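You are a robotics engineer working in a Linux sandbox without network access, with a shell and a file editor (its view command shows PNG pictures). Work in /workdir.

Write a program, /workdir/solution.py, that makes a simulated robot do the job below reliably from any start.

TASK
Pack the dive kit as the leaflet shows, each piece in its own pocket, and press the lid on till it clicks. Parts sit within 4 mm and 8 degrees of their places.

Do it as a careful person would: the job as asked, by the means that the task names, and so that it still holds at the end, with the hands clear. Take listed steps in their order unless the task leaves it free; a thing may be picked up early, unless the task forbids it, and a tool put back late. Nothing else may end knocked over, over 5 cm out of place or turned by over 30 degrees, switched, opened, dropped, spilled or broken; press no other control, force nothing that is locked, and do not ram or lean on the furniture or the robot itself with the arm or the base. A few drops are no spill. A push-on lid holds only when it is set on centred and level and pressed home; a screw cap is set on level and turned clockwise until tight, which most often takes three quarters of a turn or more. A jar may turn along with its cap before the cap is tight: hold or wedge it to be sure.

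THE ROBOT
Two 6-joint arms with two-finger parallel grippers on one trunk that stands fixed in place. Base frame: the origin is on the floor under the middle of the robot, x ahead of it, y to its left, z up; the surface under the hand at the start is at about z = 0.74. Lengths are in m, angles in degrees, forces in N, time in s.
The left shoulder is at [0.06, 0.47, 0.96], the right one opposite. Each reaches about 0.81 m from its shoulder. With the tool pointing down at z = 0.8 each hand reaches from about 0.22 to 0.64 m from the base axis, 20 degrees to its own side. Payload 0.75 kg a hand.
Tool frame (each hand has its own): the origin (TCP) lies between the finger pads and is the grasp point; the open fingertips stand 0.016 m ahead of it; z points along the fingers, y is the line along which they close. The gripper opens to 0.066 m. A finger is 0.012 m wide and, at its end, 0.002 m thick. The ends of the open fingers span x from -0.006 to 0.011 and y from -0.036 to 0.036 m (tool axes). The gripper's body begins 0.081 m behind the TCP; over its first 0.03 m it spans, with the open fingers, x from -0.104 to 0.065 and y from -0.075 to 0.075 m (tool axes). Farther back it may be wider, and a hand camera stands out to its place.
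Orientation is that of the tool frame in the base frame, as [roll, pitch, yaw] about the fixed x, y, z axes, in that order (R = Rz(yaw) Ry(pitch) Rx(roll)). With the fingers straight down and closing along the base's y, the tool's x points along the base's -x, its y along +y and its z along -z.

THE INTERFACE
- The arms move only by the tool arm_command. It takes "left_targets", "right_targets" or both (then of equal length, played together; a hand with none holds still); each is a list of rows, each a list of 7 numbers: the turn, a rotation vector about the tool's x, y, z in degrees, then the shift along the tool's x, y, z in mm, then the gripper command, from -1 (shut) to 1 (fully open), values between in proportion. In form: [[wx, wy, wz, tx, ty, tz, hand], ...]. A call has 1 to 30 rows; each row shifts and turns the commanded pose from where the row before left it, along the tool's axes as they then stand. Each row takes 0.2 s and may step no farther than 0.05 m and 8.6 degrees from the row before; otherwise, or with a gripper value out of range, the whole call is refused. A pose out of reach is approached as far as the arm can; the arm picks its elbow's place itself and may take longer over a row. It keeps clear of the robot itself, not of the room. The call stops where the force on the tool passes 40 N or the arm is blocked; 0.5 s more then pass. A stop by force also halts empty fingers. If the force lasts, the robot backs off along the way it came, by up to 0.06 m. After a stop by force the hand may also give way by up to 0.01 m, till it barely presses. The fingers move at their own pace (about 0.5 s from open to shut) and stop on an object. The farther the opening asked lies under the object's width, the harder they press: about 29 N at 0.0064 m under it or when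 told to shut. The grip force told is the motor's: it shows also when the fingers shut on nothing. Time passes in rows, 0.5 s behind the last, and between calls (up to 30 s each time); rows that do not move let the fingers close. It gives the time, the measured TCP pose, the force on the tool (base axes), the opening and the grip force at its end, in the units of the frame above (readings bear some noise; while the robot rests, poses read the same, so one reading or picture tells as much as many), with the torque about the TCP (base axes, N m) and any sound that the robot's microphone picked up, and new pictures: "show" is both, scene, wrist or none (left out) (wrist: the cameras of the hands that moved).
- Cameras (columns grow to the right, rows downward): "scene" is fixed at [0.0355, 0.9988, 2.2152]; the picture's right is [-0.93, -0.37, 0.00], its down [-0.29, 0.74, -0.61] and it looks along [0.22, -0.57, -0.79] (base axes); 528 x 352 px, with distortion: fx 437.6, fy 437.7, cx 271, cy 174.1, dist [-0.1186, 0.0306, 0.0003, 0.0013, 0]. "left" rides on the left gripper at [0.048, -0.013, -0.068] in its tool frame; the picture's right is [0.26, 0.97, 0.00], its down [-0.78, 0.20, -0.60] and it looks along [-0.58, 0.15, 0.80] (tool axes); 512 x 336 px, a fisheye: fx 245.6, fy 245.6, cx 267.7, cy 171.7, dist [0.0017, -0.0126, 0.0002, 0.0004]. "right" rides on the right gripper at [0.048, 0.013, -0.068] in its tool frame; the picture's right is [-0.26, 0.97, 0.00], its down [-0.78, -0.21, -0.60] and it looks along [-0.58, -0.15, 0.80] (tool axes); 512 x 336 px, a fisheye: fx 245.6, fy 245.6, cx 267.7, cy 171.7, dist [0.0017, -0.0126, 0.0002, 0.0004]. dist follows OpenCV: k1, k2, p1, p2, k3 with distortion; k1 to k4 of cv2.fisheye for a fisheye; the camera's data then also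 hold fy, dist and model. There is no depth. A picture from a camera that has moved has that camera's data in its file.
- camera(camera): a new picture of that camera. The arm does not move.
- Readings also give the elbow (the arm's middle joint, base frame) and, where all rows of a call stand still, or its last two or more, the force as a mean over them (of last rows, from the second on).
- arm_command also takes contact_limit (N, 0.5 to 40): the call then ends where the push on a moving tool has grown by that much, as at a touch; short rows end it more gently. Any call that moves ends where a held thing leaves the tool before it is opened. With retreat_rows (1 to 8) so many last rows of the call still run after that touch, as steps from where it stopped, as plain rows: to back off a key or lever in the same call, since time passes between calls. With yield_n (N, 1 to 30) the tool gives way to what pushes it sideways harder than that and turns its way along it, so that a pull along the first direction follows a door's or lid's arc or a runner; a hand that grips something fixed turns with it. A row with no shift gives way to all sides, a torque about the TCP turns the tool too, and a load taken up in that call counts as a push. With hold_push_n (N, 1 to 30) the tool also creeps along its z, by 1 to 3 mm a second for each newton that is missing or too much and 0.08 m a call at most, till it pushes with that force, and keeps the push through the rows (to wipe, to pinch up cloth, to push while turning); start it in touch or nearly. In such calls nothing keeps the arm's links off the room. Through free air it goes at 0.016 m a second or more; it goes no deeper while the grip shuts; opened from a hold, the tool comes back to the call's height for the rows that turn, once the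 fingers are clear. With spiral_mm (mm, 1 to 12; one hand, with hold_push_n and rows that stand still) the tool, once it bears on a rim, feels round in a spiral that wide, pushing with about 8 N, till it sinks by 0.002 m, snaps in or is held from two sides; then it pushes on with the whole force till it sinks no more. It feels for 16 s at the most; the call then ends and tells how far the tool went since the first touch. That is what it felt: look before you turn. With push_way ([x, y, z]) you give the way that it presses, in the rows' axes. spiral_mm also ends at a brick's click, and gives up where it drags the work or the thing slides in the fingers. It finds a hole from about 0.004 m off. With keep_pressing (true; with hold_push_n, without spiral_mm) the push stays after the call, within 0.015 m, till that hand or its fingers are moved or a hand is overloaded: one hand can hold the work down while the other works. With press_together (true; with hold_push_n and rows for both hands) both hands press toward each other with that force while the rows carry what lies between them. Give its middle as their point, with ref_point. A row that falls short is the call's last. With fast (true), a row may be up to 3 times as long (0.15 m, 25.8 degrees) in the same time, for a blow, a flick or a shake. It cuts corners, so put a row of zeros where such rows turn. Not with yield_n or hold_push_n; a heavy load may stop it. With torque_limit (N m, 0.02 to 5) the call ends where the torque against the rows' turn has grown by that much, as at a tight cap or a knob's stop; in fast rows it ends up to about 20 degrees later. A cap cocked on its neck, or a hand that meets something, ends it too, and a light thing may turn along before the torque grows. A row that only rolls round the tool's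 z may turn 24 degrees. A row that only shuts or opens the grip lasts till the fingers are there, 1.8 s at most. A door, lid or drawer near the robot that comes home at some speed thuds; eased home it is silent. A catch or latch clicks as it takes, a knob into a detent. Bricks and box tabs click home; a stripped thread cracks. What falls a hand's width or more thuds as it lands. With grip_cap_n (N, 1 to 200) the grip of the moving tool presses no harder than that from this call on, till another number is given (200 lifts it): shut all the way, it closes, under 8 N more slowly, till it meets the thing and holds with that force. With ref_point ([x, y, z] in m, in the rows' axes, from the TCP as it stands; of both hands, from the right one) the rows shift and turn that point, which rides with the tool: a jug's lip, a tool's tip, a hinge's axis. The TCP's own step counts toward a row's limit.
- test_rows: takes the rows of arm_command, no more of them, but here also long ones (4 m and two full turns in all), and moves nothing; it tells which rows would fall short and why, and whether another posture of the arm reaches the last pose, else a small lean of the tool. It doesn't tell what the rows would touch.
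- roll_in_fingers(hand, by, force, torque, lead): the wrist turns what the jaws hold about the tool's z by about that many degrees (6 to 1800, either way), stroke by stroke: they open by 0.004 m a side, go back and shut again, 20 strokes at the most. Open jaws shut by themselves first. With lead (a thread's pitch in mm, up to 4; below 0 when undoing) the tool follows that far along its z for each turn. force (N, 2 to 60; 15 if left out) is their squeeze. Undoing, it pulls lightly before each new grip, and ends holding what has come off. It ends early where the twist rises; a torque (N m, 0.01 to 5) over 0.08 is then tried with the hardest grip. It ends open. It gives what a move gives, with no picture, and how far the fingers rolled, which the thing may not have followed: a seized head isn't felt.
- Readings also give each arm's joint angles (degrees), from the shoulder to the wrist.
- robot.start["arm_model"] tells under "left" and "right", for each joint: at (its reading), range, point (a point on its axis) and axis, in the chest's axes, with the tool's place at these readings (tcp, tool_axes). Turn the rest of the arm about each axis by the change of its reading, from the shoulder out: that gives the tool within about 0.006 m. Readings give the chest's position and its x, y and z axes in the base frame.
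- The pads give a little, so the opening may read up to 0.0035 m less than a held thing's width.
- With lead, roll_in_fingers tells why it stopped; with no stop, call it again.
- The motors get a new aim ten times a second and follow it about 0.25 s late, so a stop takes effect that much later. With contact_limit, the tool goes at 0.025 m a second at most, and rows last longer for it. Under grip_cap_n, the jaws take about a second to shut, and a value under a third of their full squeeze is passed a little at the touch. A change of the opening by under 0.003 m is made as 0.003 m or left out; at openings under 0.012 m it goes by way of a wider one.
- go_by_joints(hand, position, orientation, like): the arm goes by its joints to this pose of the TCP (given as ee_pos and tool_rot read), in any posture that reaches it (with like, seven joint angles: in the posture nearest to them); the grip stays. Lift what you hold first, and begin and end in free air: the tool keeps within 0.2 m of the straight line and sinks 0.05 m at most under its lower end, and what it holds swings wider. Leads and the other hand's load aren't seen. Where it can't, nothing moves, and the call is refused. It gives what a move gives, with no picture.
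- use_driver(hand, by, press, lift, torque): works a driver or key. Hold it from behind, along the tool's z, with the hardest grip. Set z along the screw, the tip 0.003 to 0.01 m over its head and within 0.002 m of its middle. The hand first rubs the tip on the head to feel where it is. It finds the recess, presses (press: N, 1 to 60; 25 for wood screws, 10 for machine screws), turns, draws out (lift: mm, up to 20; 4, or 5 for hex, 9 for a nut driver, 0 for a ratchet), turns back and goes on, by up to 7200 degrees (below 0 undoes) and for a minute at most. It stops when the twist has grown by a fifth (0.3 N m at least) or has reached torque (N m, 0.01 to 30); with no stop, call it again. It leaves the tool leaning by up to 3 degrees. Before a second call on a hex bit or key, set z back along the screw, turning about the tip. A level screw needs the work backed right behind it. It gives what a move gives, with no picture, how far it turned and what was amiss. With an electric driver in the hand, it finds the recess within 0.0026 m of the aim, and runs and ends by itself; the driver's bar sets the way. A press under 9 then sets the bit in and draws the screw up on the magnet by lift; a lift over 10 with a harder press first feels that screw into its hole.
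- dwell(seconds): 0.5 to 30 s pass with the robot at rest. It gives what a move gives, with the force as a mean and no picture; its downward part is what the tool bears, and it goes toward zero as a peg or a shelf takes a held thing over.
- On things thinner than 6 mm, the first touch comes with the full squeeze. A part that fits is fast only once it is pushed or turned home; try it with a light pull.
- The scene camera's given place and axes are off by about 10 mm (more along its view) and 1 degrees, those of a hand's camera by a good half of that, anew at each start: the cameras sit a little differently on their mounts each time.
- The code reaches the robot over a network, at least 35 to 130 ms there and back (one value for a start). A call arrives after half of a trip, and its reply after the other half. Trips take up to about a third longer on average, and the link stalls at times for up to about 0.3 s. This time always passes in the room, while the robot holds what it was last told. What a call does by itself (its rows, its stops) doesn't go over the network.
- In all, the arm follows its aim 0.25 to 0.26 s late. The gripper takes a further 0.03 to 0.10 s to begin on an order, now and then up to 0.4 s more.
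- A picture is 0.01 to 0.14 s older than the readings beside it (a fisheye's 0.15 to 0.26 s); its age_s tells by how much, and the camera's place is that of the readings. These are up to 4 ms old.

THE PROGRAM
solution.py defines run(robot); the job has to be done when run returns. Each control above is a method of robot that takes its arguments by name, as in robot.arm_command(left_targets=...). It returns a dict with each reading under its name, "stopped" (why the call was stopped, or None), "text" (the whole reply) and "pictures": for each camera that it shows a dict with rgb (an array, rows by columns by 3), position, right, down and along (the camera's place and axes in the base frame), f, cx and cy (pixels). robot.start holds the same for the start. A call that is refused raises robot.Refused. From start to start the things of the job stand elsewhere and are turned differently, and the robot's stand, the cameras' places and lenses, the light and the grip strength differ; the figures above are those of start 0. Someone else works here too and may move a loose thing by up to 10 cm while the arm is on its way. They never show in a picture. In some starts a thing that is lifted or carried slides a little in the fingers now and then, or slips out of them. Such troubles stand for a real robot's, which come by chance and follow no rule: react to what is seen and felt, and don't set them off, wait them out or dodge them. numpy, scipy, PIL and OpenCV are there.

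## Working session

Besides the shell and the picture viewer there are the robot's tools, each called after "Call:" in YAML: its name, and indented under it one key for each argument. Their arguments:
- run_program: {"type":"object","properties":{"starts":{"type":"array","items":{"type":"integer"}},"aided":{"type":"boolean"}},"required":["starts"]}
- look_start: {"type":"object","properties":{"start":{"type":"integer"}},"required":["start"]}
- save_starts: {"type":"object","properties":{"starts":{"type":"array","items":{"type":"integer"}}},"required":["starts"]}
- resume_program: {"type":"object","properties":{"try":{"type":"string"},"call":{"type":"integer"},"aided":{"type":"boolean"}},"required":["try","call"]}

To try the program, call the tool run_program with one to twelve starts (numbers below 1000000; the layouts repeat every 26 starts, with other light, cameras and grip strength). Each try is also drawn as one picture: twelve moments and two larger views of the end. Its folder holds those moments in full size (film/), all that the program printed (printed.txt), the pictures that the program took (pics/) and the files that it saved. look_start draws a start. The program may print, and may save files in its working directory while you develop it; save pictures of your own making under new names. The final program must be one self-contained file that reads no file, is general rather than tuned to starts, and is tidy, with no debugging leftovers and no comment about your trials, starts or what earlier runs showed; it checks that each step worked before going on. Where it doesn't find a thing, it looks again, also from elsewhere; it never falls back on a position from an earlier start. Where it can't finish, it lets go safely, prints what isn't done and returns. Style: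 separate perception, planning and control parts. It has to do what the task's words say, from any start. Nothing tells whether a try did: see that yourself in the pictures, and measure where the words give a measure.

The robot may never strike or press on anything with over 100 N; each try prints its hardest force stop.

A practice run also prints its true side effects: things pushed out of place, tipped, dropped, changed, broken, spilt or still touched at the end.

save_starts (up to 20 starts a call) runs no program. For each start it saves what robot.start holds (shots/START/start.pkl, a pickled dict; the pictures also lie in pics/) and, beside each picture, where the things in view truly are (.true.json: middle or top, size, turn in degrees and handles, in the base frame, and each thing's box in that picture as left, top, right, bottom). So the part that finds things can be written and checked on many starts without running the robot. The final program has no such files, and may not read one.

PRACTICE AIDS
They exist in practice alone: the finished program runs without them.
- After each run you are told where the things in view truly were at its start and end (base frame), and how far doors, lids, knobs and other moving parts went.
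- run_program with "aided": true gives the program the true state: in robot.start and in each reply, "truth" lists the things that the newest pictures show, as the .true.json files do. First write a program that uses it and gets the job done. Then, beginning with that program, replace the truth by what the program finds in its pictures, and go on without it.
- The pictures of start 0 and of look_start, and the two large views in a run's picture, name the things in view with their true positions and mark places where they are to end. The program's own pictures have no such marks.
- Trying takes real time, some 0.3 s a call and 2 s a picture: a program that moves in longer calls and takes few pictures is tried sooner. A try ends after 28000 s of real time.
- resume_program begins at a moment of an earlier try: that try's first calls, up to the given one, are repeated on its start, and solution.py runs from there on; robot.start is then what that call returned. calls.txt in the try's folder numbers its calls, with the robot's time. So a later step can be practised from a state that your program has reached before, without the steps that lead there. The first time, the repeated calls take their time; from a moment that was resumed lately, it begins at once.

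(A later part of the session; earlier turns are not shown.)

Call:
run_program:
  starts: [0]
  aided: true

```text
start 0: the program ran to its end; ended at 1175 s after 648 calls; force stops 0; side effects: none; picture: runs/013_start0/film.png
truly, at the start (base frame, m): silver housing middle [0.61, -0.19, 0.768], turned -85.0 degrees; kit camera middle [0.65, -0.32, 0.763], turned 18.0 degrees; twin charger middle [0.64, -0.449, 0.762], turned 1.0 degrees; yellow float middle [0.389, -0.279, 0.762], turned -156.0 degrees; green dive light middle [0.315, -0.2, 0.76], turned -167.0 degrees; blue buckle middle [0.337, -0.359, 0.761], turned -178.0 degrees; blue buckle middle [0.553, -0.474, 0.758], turned 36.0 degrees; red filter middle [0.5, -0.21, 0.774], turned 0.0 degrees; purple filter middle [0.5, -0.24, 0.774], turned 0.0 degrees; orange filter middle [0.5, -0.18, 0.774], turned 0.0 degrees; white battery middle [0.583, -0.376, 0.765], turned -4.0 degrees; white battery middle [0.5, -0.315, 0.769], turned 0.0 degrees; white battery middle [0.5, -0.345, 0.769], turned 0.0 degrees; black knob screw middle [0.411, -0.587, 0.762], turned 22.0 degrees; black knob screw middle [0.482, -0.464, 0.761], turned 173.0 degrees; clear case lid middle [0.475, 0.325, 0.779], turned 1.0 degrees
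truly, at the end (base frame, m): silver housing middle [0.562, 0.118, 0.786], turned -90.0 degrees; kit camera middle [0.56, 0.034, 0.789], turned -90.0 degrees; twin charger middle [0.561, -0.034, 0.788], turned 89.0 degrees; yellow float middle [0.444, 0.098, 0.787], turned 90.0 degrees; green dive light middle [0.498, -0.058, 0.787], turned 34.0 degrees; blue buckle middle [0.444, 0.0, 0.79], turned 90.0 degrees; blue buckle middle [0.445, -0.059, 0.79], turned -90.0 degrees; red filter middle [0.496, 0.146, 0.782], turned 0.0 degrees; purple filter middle [0.495, 0.131, 0.802], turned -4.0 degrees; orange filter middle [0.497, 0.089, 0.782], turned 180.0 degrees; white battery middle [0.498, 0.066, 0.793], turned 7.0 degrees; white battery middle [0.497, 0.025, 0.786], turned 178.0 degrees; white battery middle [0.496, -0.004, 0.786], turned 179.0 degrees; black knob screw middle [0.498, -0.552, 0.762], turned 20.0 degrees; black knob screw middle [0.541, -0.088, 0.783], turned 165.0 degrees; clear case lid middle [0.475, 0.325, 0.779], turned 1.0 degrees
25 tip [-0.  -0.   6.5]
  hover q0.77 [ 0.5 -0.4  0.1] yaw -0.4 tilt 1.6/0
     down [-0.  -1.  -2.3] [ 1.6 -0.5  0.9] [-0.6 -0.4  0.9] [-1.8 -0.8 -2.1] [-1.1 -0.2 -2. ]
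  closed True [-0.5  -0.1  -1.    0.22  0.19 -0.03] w 9.9 of 11.0 28.7 [ 0.33  0.11 -1.    0.25 -0.21 -0.  ]
  in hand q0.72 w9.9 shift [ 0.8 -0.8  0.6  3.8 -1.1  1.5] truth [ 0.6 -0.4 -0.8] yaw -0.1 tilt 5.8/1
  to True 1.5 [496.  -4. 789.]
  in hand q0.79 w9.9 shift [ 1.3 -0.2 -0.3 -1.3  5.5 -0.1] truth [0.8 0.4 1.2] yaw -0.0 tilt 5.4/5
  case q0.84 [ 0.4  -0.33  0.15 -0.16  0.02  0.05]
     down [1.3 1.1 3.2] [1.4 0.8 4.6] [-0.8 -1.  -1.3]
  settled True 8 [ 0.13 -0.11  0.39 -0.02  0.04 -0.26]
     in 2 [ 0.24 -0.49 -2.9  -0.25  0.03  0.16] [-4.4 -3.8  3.4]
     in 7 [-1.55 -1.23 -5.39 -0.37  0.43  0.2 ] [-3.5 -6.1  5.1]
STALL
  before release [ 0.6 -0.3  0.7] yaw -0.1 tilt 0.4/5
  left q0.88 vs plan [-0.3 -0.1 -0.6  1.7 -0.1 -1.1] truth [-0.3 -0.1  0.4] yaw -0.1 tilt 1.7/0 plan-truth [0. 0. 1.] yaw 1.0 tilt 0.0/0
............................................................................................................................................................................................................................................................................................................................................................................................................................................................................................................................................................................................................................................................................................................................................................................................................................................................................................................................................................................................................................................................................................................................................................................................................................................................................................................................................................................................................................................................................................................................................................
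```

```bash
cd /workdir && grep -v "down\|hover\|  case q\|seen" runs/013_start0/printed.txt | tail -n +14 | cut -c1-150 | head -150
```

```text
  in hand q0.77 w57.3 shift [-0.   0.   0.   0.1 -0.1 -0. ] truth [-0.5  0.7  1. ] yaw -0.6 tilt 0.7/2
  settled True 7 [ 0.01 -0.32 -1.   -0.12 -0.23 -0.14]
     in 2 [ 0.15  0.39  0.75 -0.04 -0.39  0.09] [-10.6   5.7   1.5]
     in 6 [-0.04  0.18 -3.07 -0.05 -0.24  0.16] [-11.1   5.5  -0.3]
     in 10 [-0.36  0.7   0.36 -0.06 -0.16  0.3 ] [-3.3  1.8  3.8]
     in 14 [-1.29  0.67 -2.87 -0.06 -0.01 -0.03] [ 5.1 -2.3 -0.2]
  before release [0.3 0.4 0.7] yaw -0.0 tilt 0.1/1
  left q0.93 vs plan [ 1.3  0.4  1.3  0.3 -0.8  0.3] truth [0.3 0.4 1.3] yaw 0.3 tilt 0.9/0 plan-truth [-1.  0.  0.] yaw 0.0 tilt 0.0/0
== camera call 94
 leg right cost 10.4 tilt 15 tip [ 0. -0. -3.]
  closed True [ 0.89  0.38 -1.02  0.26 -0.53  0.1 ] w 45.3 of 46.0 27.0 [ 0.55  0.47 -1.35  0.32 -0.41  0.02]
  in hand q0.89 w45.3 shift [-0.3 -0.5 -0.1  0.1 -0.1 -0. ] truth [ 0.9  0.3 -0.3] yaw -0.4 tilt 0.5/0
  to False 10.1 [ 364.  -150.   763.5]
  in hand q0.88 w45.3 shift [ 0.1 -0.  -0.1 -0.1  0.2 -0. ] truth [0.5 0.1 0.6] yaw -0.2 tilt 1.0/1
  before release [ 0.2 -0.3 -0.1] yaw 0.2 tilt 0.1/0
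  left q0.95 vs plan [-0.2  0.  -0.3 -0.   0.2  0.1] truth [ 0.3 -0.2  0.6] yaw 0.2 tilt 0.2/0 plan-truth [ 0.5 -0.2  0.9] yaw 0.1 tilt 0.1/0
 leg left cost 3.1 tilt 45 tip [-0. -0.  1.]
  closed True [ 0.19  0.34 -0.83  0.27  0.17 -0.38] w 45.3 of 46.0 27.7 [ 0.02  0.66 -0.65  0.25  0.35 -0.22]
  in hand q0.95 w45.3 shift [ 0.5  0.6 -0.2  0.2 -0.3  0. ] truth [-0.6  0.2  0.8] yaw 0.1 tilt 2.1/1
  to True 2.1 [560.   34.  794.5]
  in hand q0.80 w45.3 shift [ 0.  -0.1  0.1  0.5  0.6  0.2] truth [0.1 0.2 1.1] yaw 0.2 tilt 1.4/1
  settled False 8 [-0.69  0.23  2.67  0.33 -0.01 -0.27]
     in 2 [ 0.23 -0.07 -1.3   0.32  0.26  0.35] [1.4 0.  1.5]
     in 5 [-0.1  -0.04  1.17  0.2  -0.35 -0.12] [-7.3  3.8  2.2]
     in 9 [ 0.12 -0.51 -1.67  0.   -0.41 -0.15] [-7.3  3.6 -1.4]
  before release [-0.   0.3  0.7] yaw 0.1 tilt 0.5/1
  left q0.87 vs plan [ 0.2 -0.   1.2  0.2 -0.6 -0.2] truth [ 0.2 -0.   1.7] yaw -0.2 tilt 0.7/0 plan-truth [0.  0.  0.5] yaw 0.0 tilt 0.0/0
== charger call 157
 leg right cost 4.7 tilt 30 tip [-9.  0.  2.]
  closed True [-0.29 -0.16 -0.44  0.22  0.14  0.08] w 42.8 of 44.0 25.0 [ 0.   -0.07 -0.45  0.3   0.14  0.03]
  in hand q0.90 w42.8 shift [-0.1 -0.1  0.2 -0.  -0.1 -0.1] truth [ 1.5 -0.6 -0.6] yaw 0.4 tilt 0.5/1
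  to True 3.2 [559.02 -34.   794.22]
  in hand q0.90 w42.8 shift [ 0.  -0.  -0.   0.2 -0.   0.1] truth [-0.   0.4 -0. ] yaw -0.1 tilt 4.4/4
  settled False 8 [-0.62  0.07 -0.32 -0.13 -0.21 -0.03]
     in 2 [-2.15  0.08 -1.96 -0.34  0.37 -0.04] [12.4  7.   1.6]
     in 5 [-0.67  0.54 -1.77  0.05  0.23 -0.06] [-4.6 -3.5  2.4]
     in 9 [ 0.05  0.87  0.98  0.18 -0.1  -0.08] [-15.7  -9.6   2.7]
  before release [ 0.3  0.7 -0. ] yaw -0.0 tilt 3.8/4
  left q0.95 vs plan [ 0.1 -0.6  0.8  0.3 -0.1 -0.7] truth [0.1 0.4 0.8] yaw 0.3 tilt 0.3/0 plan-truth [0. 1. 0.] yaw 1.0 tilt 0.0/0
== light call 195
 leg right cost 1.9 tilt 10 tip [-0.   0.   3.5]
  closed True [-0.11  0.11  0.09  0.03 -0.07  0.19] w 38.7 of 40.0 24.6 [-0.42  0.16  0.28  0.02  0.02  0.29]
  in hand q0.80 w38.7 shift [-1.  -0.6  0.8 -0.1 -1.6  0.9] truth [ 0.3 -0.9  0.4] yaw 71.7 tilt 21.0/20
  to True 0.7 [496. -58. 789.]
  in hand q0.75 w38.7 shift [-0.1 -0.1  0.1  0.1 -0.2  1.1] truth [-0.7  0.3 -0.3] yaw 71.7 tilt 0.2/2
  settled True 1 [-0.12  0.26  0.95  0.04  0.1  -0.13]
     in 2 [-0.03 -0.07  1.49 -0.06 -0.03  0.22] [-5.5 -5.1  2. ]
     in 6 [-0.34 -0.04  0.6   0.02 -0.01  0.21] [-4.8 -4.6  3. ]
     in 10 [ 0.68 -0.99  0.28 -0.04 -0.14  0.08] [-0.8  0.2  3. ]
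     in 14 [-0.21 -0.75 -0.17 -0.01  0.07 -0.05] [-0.1  0.4  2.7]
  before release [-0.7  0.1 -0.1] yaw 71.9 tilt 0.3/2
  left q0.92 vs plan [ 1.3 -0.7  0.9 -0.4 -0.7  0.3] truth [ 0.3 -0.7  0.9] yaw 57.3 tilt 0.8/0 plan-truth [-1.  0.  0.] yaw 57.0 tilt 0.0/0
== buckle call 223
 leg right cost 1.4 tilt 15 tip [ 0.  -0.   5.8]
  closed True [-0.8  -0.01 -0.92  0.06 -0.18  0.24] w 14.9 of 15.6 27.7 [-0.84 -0.32 -1.22  0.06 -0.08  0.14]
  in hand q0.89 w14.9 shift [ 0.4  0.2 -0.4 -0.5  0.4 -0.3] truth [-0.2  0.2  1. ] yaw -0.4 tilt 0.6/1
  to True 0.2 [444.  -0. 792.]
  in hand q0.73 w14.9 shift [-0.1  0.  -0.4  0.1  1.4  0.1] truth [ 0.1 -0.1  1.5] yaw -0.0 tilt 1.5/1
  settled True 1 [-0.25 -0.21 -0.09  0.09  0.18 -0.01]
     in 2 [ 0.57  0.09 -0.96  0.    0.08 -0.18] [3.8 3.3 4.8]
     in 6 [ 0.5   0.29 -0.25  0.12 -0.12 -0.23] [-6.8 -6.7  2.8]
     in 9 [ 0.81  0.33 -0.06  0.11 -0.31 -0.09] [-6.2 -4.7  2.9]
  before release [-0.5 -0.4  0.9] yaw 0.0 tilt 0.2/2
  left q0.67 vs plan [-0.5 -0.8 -0.4  0.4 -0.2 -0.3] truth [-0.5  0.2 -0.4] yaw -0.3 tilt 0.4/0 plan-truth [0. 1. 0.] yaw 0.0 tilt 0.0/0
== buckle call 250
 leg right cost 1.9 tilt 14 tip [ 0.  -0.   5.8]
  closed True [-0.7   0.35 -0.37 -0.02  0.02  0.1 ] w 14.9 of 15.6 26.7 [-1.58  0.33 -0.4   0.02  0.29  0.02]
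  in hand q0.90 w14.9 shift [ 0.  -1.4 -0.1  0.2  0.6 -0.9] truth [ 1.3 -0.3 -0.8] yaw -0.3 tilt 14.2/14
  to True 0.1 [444. -60. 792.]
  in hand q0.90 w14.9 shift [ 0.2  0.  -0.4 -0.1  0.1  0.2] truth [0.2 0.2 0.7] yaw -0.1 tilt 0.5/1
  settled True 0 [-0.18  0.01 -1.04  0.18  0.12 -0.07]
     in 2 [ 0.49  0.95  2.59  0.37  0.01 -0.13] [-12.6 -12.    0.2]
     in 5 [ 0.12  0.47 -0.75  0.24  0.11  0.16] [-5.3 -6.4 -0.6]
     in 9 [-1.2  -0.75 -2.46 -0.05  0.4  -0.09] [2.1 3.2 4.6]
  before release [-0.1 -0.2  0.2] yaw -0.1 tilt 0.5/0
  left q0.85 vs plan [-1.1  0.4  0.1 -0.3 -1.5 -0.1] truth [-2.1 -0.6  0.1] yaw -0.1 tilt 1.6/0 plan-truth [-1. -1.  0.] yaw 0.0 tilt 0.0/0
== float call 276
 leg right cost 3.7 tilt 29 tip [-20.  -0.   4.]
  closed True [ 0.5   0.13 -0.33 -0.04 -0.42 -0.24] w 27.0 of 28.0 26.3 [ 0.26 -0.2   0.08 -0.14 -0.25 -0.26]
  in hand q0.77 w27.0 shift [-0.4  0.2  0.1  0.1  0.3 -0.3] truth [-0.3  0.1 -0.2] yaw 0.4 tilt 1.2/1
  to True 1.6 [444.  98. 792.]
  in hand q0.75 w27.0 shift [-0.  -0.  -0.1 -0.4 -0.2 -0.3] truth [-0.5  0.3 -0. ] yaw 0.5 tilt 0.8/1
  settled True 3 [-0.11 -0.14  0.25  0.19  0.09  0.  ]
     in 2 [ 0.53  0.5   2.65  0.31  0.   -0.09] [6.5 4.9 3.5]
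     in 6 [-0.61 -0.31 -2.61  0.15 -0.07  0.46] [-14.3 -16.2   0.1]
     in 10 [ 0.55  0.97  2.55  0.51 -0.17 -0.11] [-5.8 -7.9  1.9]
  before release [-0.4  0.3  0.8] yaw 0.1 tilt 0.5/1
  left q0.83 vs plan [-0.6 -0.4  1.  -1.  -0.3  0. ] truth [-0.6  0.6  1. ] yaw 0.0 tilt 1.1/0 plan-truth [0. 1. 0.] yaw 0.0 tilt 0.0/0
== red filter call 304
 leg right cost 7.8 tilt 0 tip [ 0. -0.  7.]
  closed True [ 0.01 -0.37  0.33  0.02 -0.02 -0.18] w 9.0 of 10.0 28.6 [-0.   -0.36  0.62  0.12 -0.02 -0.18]
  in hand q0.85 w9.0 shift [ 0.2 -0.5  0.5 -1.1  0.2 -0.1] truth [ 0.1  0.2 -0.1] yaw -0.0 tilt 1.0/1
  to False 7.6 [364.  -0. 770.]
  in hand q0.91 w9.0 shift [ 0.2  0.1 -0.1 -0.  -0.  -0. ] truth [-0.8 -0.1 -0. ] yaw 0.1 tilt 0.4/0
  before release [-0.2 -0.7 -0. ] yaw 0.1 tilt 0.3/0
  left q0.91 vs plan [ 0.   0.5  0.2 -0.3 -0.   0.1] truth [-0.  -0.6  0.2] yaw 0.0 tilt 0.3/0 plan-truth [-0.1 -1.1 -0. ] yaw -0.0 tilt 0.1/0
 leg left cost 0.4 tilt 0 tip [0. 0. 7.]
  closed True [ 0.1   0.19 -1.02 -0.21  0.25 -0.27] w 9.0 of 10.0 29.1 [ 0.12  0.2   0.28 -0.11  0.14 -0.27]
  in hand q0.91 w9.0 shift [ 0.3  0.2 -0.1  0.6 -0.1 -0.1] truth [-0.3 -0.7 -0.3] yaw -0.1 tilt 0.5/1
  to True 0.5 [496. 145. 786.]
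  in hand q0.83 w9.0 shift [ 0.3 -0.3 -0.6  0.1 -0.2  0.5] truth [0.4 0.5 1.1] yaw -0.2 tilt 0.6/0
  settled True 3 [-0.03 -0.04  1.27  0.18 -0.3   0.02]
     in 2 [-0.7  -1.26  0.58  0.01  0.2   0.03] [ 0.5  0.6 -0.2]
     in 6 [-0.24 -0.9   3.45  0.    0.    0.13] [-9.7  6.2  0.5]
     in 11 [ 0.31 -1.09  1.32 -0.11 -0.19  0.14] [-10.3   7.1   1.8]
     in 15 [-0.19 -0.74  0.35 -0.01 -0.19  0.13] [-4.7  3.7  2.9]
     in 19 [ 0.63 -0.59  0.58  0.09 -0.2   0.03] [ 2.6 -1.7  3.4]
     in 24 [ 0.6  -0.95  0.53 -0.11 -0.29  0.14] [-10.8   8.3   2.5]
  before release [ 0.1 -0.3  1.1] yaw -0.2 tilt 0.3/0
  left q0.89 vs plan [-0.   0.5 -0.6 -0.2 -0.3  0.3] truth [-0.  -0.5  1.4] yaw 0.3 tilt 0.4/0 plan-truth [ 0. -1.  2.] yaw 0.0 tilt 0.0/0
== purple filter call 356
 leg right cost 7.5 tilt 1 tip [ 0. -0.  7.]
  closed True [ 0.77 -0.17 -0.69 -0.13 -0.52  0.05] w 9.0 of 10.0 29.1 [-0.28 -0.57 -0.82 -0.34 -0.23  0.03]
  in hand q0.72 w9.0 shift [-0.6  0.4  0.6  0.2  1.3  0.1] truth [ 0.3 -0.2 -0.3] yaw 0.3 tilt 0.5/1
  to False 7.5 [364.  -0. 770.]
  in hand q0.89 w9.0 shift [-0.3 -0.2  0.3  0.1 -0.3 -0. ] truth [-0.3 -0.8  0. ] yaw -0.2 tilt 0.1/0
  before release [-0.5 -0.7 -0.2] yaw -0.1 tilt 0.2/0
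  left q0.88 vs plan [-0.4 -0.3 -0.5  0.3 -0.  -0.2] truth [-0.3 -0.5 -0.5] yaw -0.3 tilt 0.3/0 plan-truth [ 0.1 -0.1 -0. ] yaw -0.1 tilt 0.1/0
 leg left cost 0.4 tilt 0 tip [-0. -0.  7.]
  closed True [ 0.41 -0.43 -0.12  0.06  0.07 -0.02] w 9.0 of 10.0 28.8 [ 0.32 -0.3   0.18  0.16  0.06 -0.12]
  in hand q0.89 w9.0 shift [ 0.2 -0.1 -0.6 -0.2 -0.3  0. ] truth [-0.3  0.1  0.5] yaw -0.3 tilt 1.1/1
  to True 0.6 [496. 117. 786.]
  in hand q0.81 w9.0 shift [-3.3  2.5  3.3 -4.9 -5.6  1.3] truth [ 3.2  2.5 -3.2] yaw -1.6 tilt 7.4/0
  settled False 8 [ 0.01 -0.05  2.96 -0.24  0.04  0.12]
     in 2 [-0.16  0.55 -0.56 -0.12  0.13 -0.29] [11.2 -7.3  1.6]
     in 6 [-1.11  0.72 -4.32 -0.02  0.43 -0.1 ] [ 8.9 -6.1 13.4]
STALL
  before release [ 3.1  2.4 -4. ] yaw -0.9 tilt 0.6/7
  left q0.68 vs plan [-3.  -3.3 -0.8  1.  -0.7  2.2] truth [ -1.   -2.3 -26.8] yaw 0.2 tilt 1.2/10 plan-truth [  2.   1. -26.] yaw -2.0 tilt 0.0/10
== orange filter call 409
 leg right cost 7.5 tilt 1 tip [ 0. -0.  7.]
  closed True [ 0.04  0.07  0.36 -0.03  0.15 -0.12] w 9.0 of 10.0 29.4 [-0.06  0.17  0.56 -0.03  0.15 -0.12]
  in hand q0.91 w9.0 shift [-0.3 -0.1 -0.1 -0.9 -0.5 -0.2] truth [-0.5  0.5  0.3] yaw 0.2 tilt 1.0/1
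  to False 7.6 [364.  -0. 770.]
  in hand q0.91 w9.0 shift [-0.2 -0.2  0.1  0.5 -0.3  0.1] truth [-0.9 -0.5  0.4] yaw -0.3 tilt 0.4/0
  before release [0.  0.1 0.4] yaw -0.2 tilt 0.5/1
  left q0.94 vs plan [ 0.9  1.   0.4 -0.7 -0.  -0.5] truth [-0.  -0.1  0.2] yaw -0.5 tilt 0.6/0 plan-truth [-1.  -1.1 -0.2] yaw -0.0 tilt 0.1/0
 leg left cost 0.5 tilt 6 tip [ 0. -0.  7.]
  closed True [-0.48  0.84 -0.99  0.18  0.18 -0.02] w 9.0 of 10.0 28.8 [-0.27  1.05 -0.8   0.28  0.08 -0.11]
  in hand q0.91 w9.0 shift [ 0.   0.  -0.4 -0.7 -0.5 -0.1] truth [-0.6  0.1  0.9] yaw -0.2 tilt 0.4/1
  to True 0.5 [496.  89. 786.]
  in hand q0.91 w9.0 shift [ 0.2 -0.2 -0.2  0.8  0.1  0.1] truth [ 0.6 -0.1  0.9] yaw 0.0 tilt 0.9/0
  settled True 4 [0.3  0.2  0.65 0.04 0.   0.06]
     in 2 [-0.14  0.75 -0.4   0.25  0.19  0.18] [ 4.4 -4.   2.1]
     in 6 [-1.11  0.92 -2.27  0.36  0.28  0.09] [ 0.9 -0.5  3.8]
     in 11 [-1.1   0.83 -2.61  0.26  0.29  0.08] [ 2.  -2.4  3.9]
     in 15 [-0.57  0.68 -1.3   0.24 -0.01  0.08] [ 1.5 -0.4  3.9]
     in 19 [ 0.55 -0.4   2.12 -0.07 -0.3   0.06] [-7.   7.2  2.2]
     in 24 [-0.69 -0.01 -1.86  0.04 -0.1   0.07] [ 3.3 -2.4  0.9]
  before release [0.1 0.3 1.1] yaw -0.2 tilt 0.2/0
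```

```bash
cd /workdir && sed -n '/== screw/,$p' runs/013_start0/printed.txt | grep -v "  case q" | cut -c1-130 | head -90
```

```text
== screw call 465
  seen q0.72 [-0.6 -3.7 12.4] yaw -2.2 tilt 178.7/180
 leg right cost 11.5 tilt 41 tip [ 0.    0.   16.15]
  hover q0.28 [-0.8 -2.1 12.5] yaw -1.8 tilt 178.5/180
     down [ 0.3 -0.4  0.3] [ 0.1 -0.5  0.8] [ 2.  -0.4  1.3] [ 2.2 -0.8  2.3] [-0.1 -0.5  2.3]
  closed True [-0.02 -0.12 -1.04 -0.09 -0.03  0.3 ] w 14.9 of 25.0 0.2 [-0.57 -0.2  -1.37 -0.16 -0.17 -0.07]
  in hand q0.05 w14.9 shift [-0.8 -0.3 -0.5  0.8  0.1  0.7] truth [-1.7 -2.3 41.9] yaw -1.8 tilt 177.4/180
  to False 10.1 [ 364.  -220.   760.6]
  in hand q0.28 w14.9 shift [ 0.6 -0.6 -1.8 -3.   2.  -2.6] truth [-116.3  242.    31.4] yaw 60.4 tilt 92.3/90
     down [-0.1  0.8  2.3] [1.5 1.4 1.8] [0.6 1.4 1.1] [1.  0.2 1. ] [ 0.  -0.3 -0.4]
  before release [-117.4  244.4    0. ] yaw 52.4 tilt 90.3/90
  left q0.00 vs plan [0. 0. 0. 0. 0. 0.] truth [-118.   244.    -0.4] yaw 52.0 tilt 90.0/90 plan-truth [-118.   244.    -0.4] yaw 
 leg right cost 2.3 tilt 60 tip [-0.   0.  14.3]
  hover q0.00 [-118.   244.    -0.4] yaw 52.0 tilt 90.0/90
     down [1.7 1.  2.2] [ 0.6 -0.2  0.4] [ 0.1 -0.5 -1.4] [ 0.4 -0.5  0.7] [-0.4  0.2  0.1]
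  closed True [-0.43  0.16  0.09  0.06 -0.06  0.18] w 14.9 of 25.0 0.1 [-0.43 -0.21  0.19 -0.   -0.13  0.28]
  in hand q0.10 w14.9 shift [-0.9  2.2 -0.2  1.1  0.4  0.7] truth [-116.2  245.1   34.5] yaw 50.0 tilt 89.5/90
  to True 0.5 [578. -88. 782.]
  in hand q0.00 w14.9 shift [ 0.6 -1.2 -0.1 -0.6 -0.3 -0.3] truth [ 93.9 376.   55.5] yaw -82.9 tilt 1.2/90
     down [-0.8  1.7 -3.6]
  settled True 6 [-0.29  0.1  -0.33  0.05  0.06 -0.28]
     in 2 [ 0.96 -0.08  1.69 -0.25 -0.18  0.16] [2.5 0.3 3.5]
     in 6 [ 0.83  0.83  2.41  0.14 -0.31  0.12] [-12.1  -8.1   3.1]
     in 9 [ 0.18 -0.51  1.13 -0.13 -0.15  0.18] [-4.6 -2.5  2.6]
     in 13 [ 0.43 -0.45  0.6  -0.05 -0.2   0.26] [-3.3 -2.7  3.3]
     in 17 [-0.1   0.18  1.08  0.14 -0.11  0.04] [-9.3 -5.9  2.8]
     in 21 [ 0.39  0.76  1.32  0.25 -0.08  0.16] [-2.8 -2.3  3.9]
     in 24 [ 0.78  1.2   1.13  0.42 -0.19  0.15] [-7.6 -4.8  3.3]
     in 28 [ 0.29  0.98  0.4   0.41 -0.18  0.23] [-7.2 -5.   3.3]
  before release [ 96.3 375.2  20.5] yaw -83.4 tilt 0.5/90
  left q0.07 vs plan [-0.  -3.5  0.2  1.2 -0.   0. ] truth [ 96.  372.5  19.2] yaw -83.0 tilt 1.2/90 plan-truth [ 96. 376.  19.] y
== screw call 526
  seen q0.84 [ 0.7 -0.3  0.2] yaw -0.1 tilt 89.8/90
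 leg right cost 3.4 tilt 35 tip [-0.    0.   16.15]
  hover q0.80 [ 1.1 -0.4  0.1] yaw 0.3 tilt 89.8/90
     down [ 0.5 -1.6  1.7] [ 1.1 -0.6  1.9] [ 1.8 -0.2  0.9] [-1.6 -0.7 -0. ] [-0.8 -0.4 -0.1]
  closed True [-0.83 -0.36 -0.1   0.28  0.35 -0.06] w 23.9 of 25.0 26.0 [-0.61 -0.23  0.12  0.28  0.36  0.14]
  in hand q0.60 w23.9 shift [-0.5 -0.2  0.9  1.  -0.3  1.4] truth [ 0.7 -1.1 -0.4] yaw -1.3 tilt 90.0/90
  to True 1.2 [540. -88. 782.]
  in hand q0.58 w23.9 shift [ 0.6  0.3 -1.1 -0.8 -0.1 -1.1] truth [0.5 0.1 0.7] yaw 7.3 tilt 1.3/1
     down [0.7 1.4 0.6]
  settled False 8 [-0.72 -0.73 -0.91  0.29  0.12  0.06]
     in 2 [ 1.68  0.51  1.9   0.68 -0.51 -0.05] [-12.2  -4.3   4.3]
     in 6 [ 1.82  1.02  2.02  0.89 -0.62 -0.13] [-14.2  -6.    3.3]
     in 11 [ 2.25  0.89  1.14  0.81 -0.43 -0.34] [-10.9  -4.1   4.6]
     in 15 [ 2.45  0.74  0.44  0.72 -0.4  -0.39] [-9.8 -3.9  4.4]
     in 19 [ 0.71 -1.09 -3.84 -0.05  0.04 -0.3 ] [-11.   -4.9   7. ]
     in 24 [-0.08 -1.77 -7.96 -0.34  0.13 -0.34] [-16.9  -9.1  10.9]
STALL
  before release [1.  0.2 1.4] yaw 7.2 tilt 0.4/0
  left q0.52 vs plan [ 2.4  0.9 -0.4 -0.3  0.5  0. ] truth [ 1.4  0.9 -3.4] yaw -75.0 tilt 0.6/11 plan-truth [-1.  0. -3.] yaw -75
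== battery call 561
  seen q0.50 [0.2 2.  0.7] yaw 0.4 tilt 8.5/0
 leg right cost 3.5 tilt 49 tip [ 0.  -0.   9.5]
  hover q0.74 [1.4 2.2 0.6] yaw 0.4 tilt 9.7/0
     down [1.9 0.2 1.5] [-1.   0.4 -0.4] [-1.2 -0.2 -0.7] [-0.2  0.3 -0.3] [-0.4  0.2 -0.4]
  closed True [-0.36  0.2  -0.42  0.03  0.21 -0.07] w 31.0 of 32.0 26.4 [-0.86 -0.15 -0.43 -0.06  0.33 -0.11]
  in hand q0.44 w31.0 shift [ 0.9  0.   1.1 -0.1  4.1 -0.1] truth [0.8 3.9 0. ] yaw -0.2 tilt 13.9/0
  to True 1.6 [496.  52. 789.]
  in hand q0.52 w31.0 shift [-0.5 -1.3  1.1  0.8 -0.3  0.3] truth [-2.5  3.6 -1.9] yaw 0.3 tilt 0.9/14
     down [1.4 0.7 2.6] [ 0.6  0.5 -0.2] [ 0.2 -0.1 -0.8]
  settled True 0 [ 0.23 -0.09 -1.29 -0.13 -0.09 -0.1 ]
     in 2 [-0.69 -0.23 -2.36 -0.24  0.15  0.03] [-3.5 -4.9  3.1]
     in 6 [-1.69 -0.97 -4.36 -0.45  0.32  0.22] [3.2 2.2 5.4]
STALL
  before release [-2.   3.4 -1.1] yaw -0.2 tilt 0.7/13
  left q0.48 vs plan [ 3.2  1.2 -1.1 -0.3  0.4  1.3] truth [  1.2 -11.8  -7.1] yaw -5.7 tilt 0.5/90 plan-truth [ -2. -13.  -6.] ya
== battery call 584
  seen q0.85 [ 0.1 -0.4  0.1] yaw 0.4 tilt 0.1/0
 leg right cost 2.7 tilt 35 tip [0.  0.  9.5]
  hover q0.83 [ 0.  -0.4 -0. ] yaw -0.1 tilt 0.2/0
     down [ 1.2 -1.   0.9] [-0.8 -1.9  0.2] [ 1.4 -0.2  1.3] [0.9 0.1 1. ] [-0.1  0.2 -1. ]
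  closed True [-0.11  0.22 -0.97 -0.02 -0.11 -0.02] w 31.0 of 32.0 25.8 [-0.31 -0.11 -1.08 -0.04  0.06  0.06]
  in hand q0.42 w31.0 shift [ 3.6 -1.2 -1.2 -0.  -2.7 -0.1] truth [ 0.9 -2.2  2.7] yaw -0.0 tilt 2.4/0
  to True 0.6 [496.  24. 789.]
  in hand q0.34 w31.0 shift [-2.8 -0.  -1.2 -0.1  1.3  0.2] truth [-0.5 -0.9  2.9] yaw 0.3 tilt 0.8/2
     down [0.7 0.6 2. ] [-0.   0.7  0.9] [0.5 0.7 1.3]
  settled True 7 [-0.    0.16  0.64 -0.01  0.16 -0.07]
     in 2 [ 0.21  0.18 -3.33  0.01  0.23 -0.31] [-3.4 -4.9  5.3]
     in 6 [-0.39 -0.19 -6.87 -0.28  0.31 -0.27] [ 3.6 -0.7  8.8]
STALL
  before release [-1.2 -0.3  2.4] yaw 0.2 tilt 0.4/1
  left q0.79 vs plan [ 0.9  1.  -1.   1.1 -0.2 -2.4] truth [-0.1  0.   0. ] yaw -0.4 tilt 1.1/0 plan-truth [-1. -1.  1.] yaw 2.0 t
== battery call 615
  seen q0.80 [ 0.6 -0.7  0.3] yaw -0.5 tilt 1.8/0
 leg right cost 1.3 tilt 25 tip [-0.  -0.   6.5]
  hover q0.77 [ 0.5 -0.4  0.1] yaw -0.4 tilt 1.6/0
     down [-0.  -1.  -2.3] [ 1.6 -0.5  0.9] [-0.6 -0.4  0.9] [-1.8 -0.8 -2.1] [-1.1 -0.2 -2. ]
  closed True [-0.5  -0.1  -1.    0.22  0.19 -0.03] w 9.9 of 11.0 28.7 [ 0.33  0.11 -1.    0.25 -0.21 -0.  ]
  in hand q0.72 w9.9 shift [ 0.8 -0.8  0.6  3.8 -1.1  1.5] truth [ 0.6 -0.4 -0.8] yaw -0.1 tilt 5.8/1
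```

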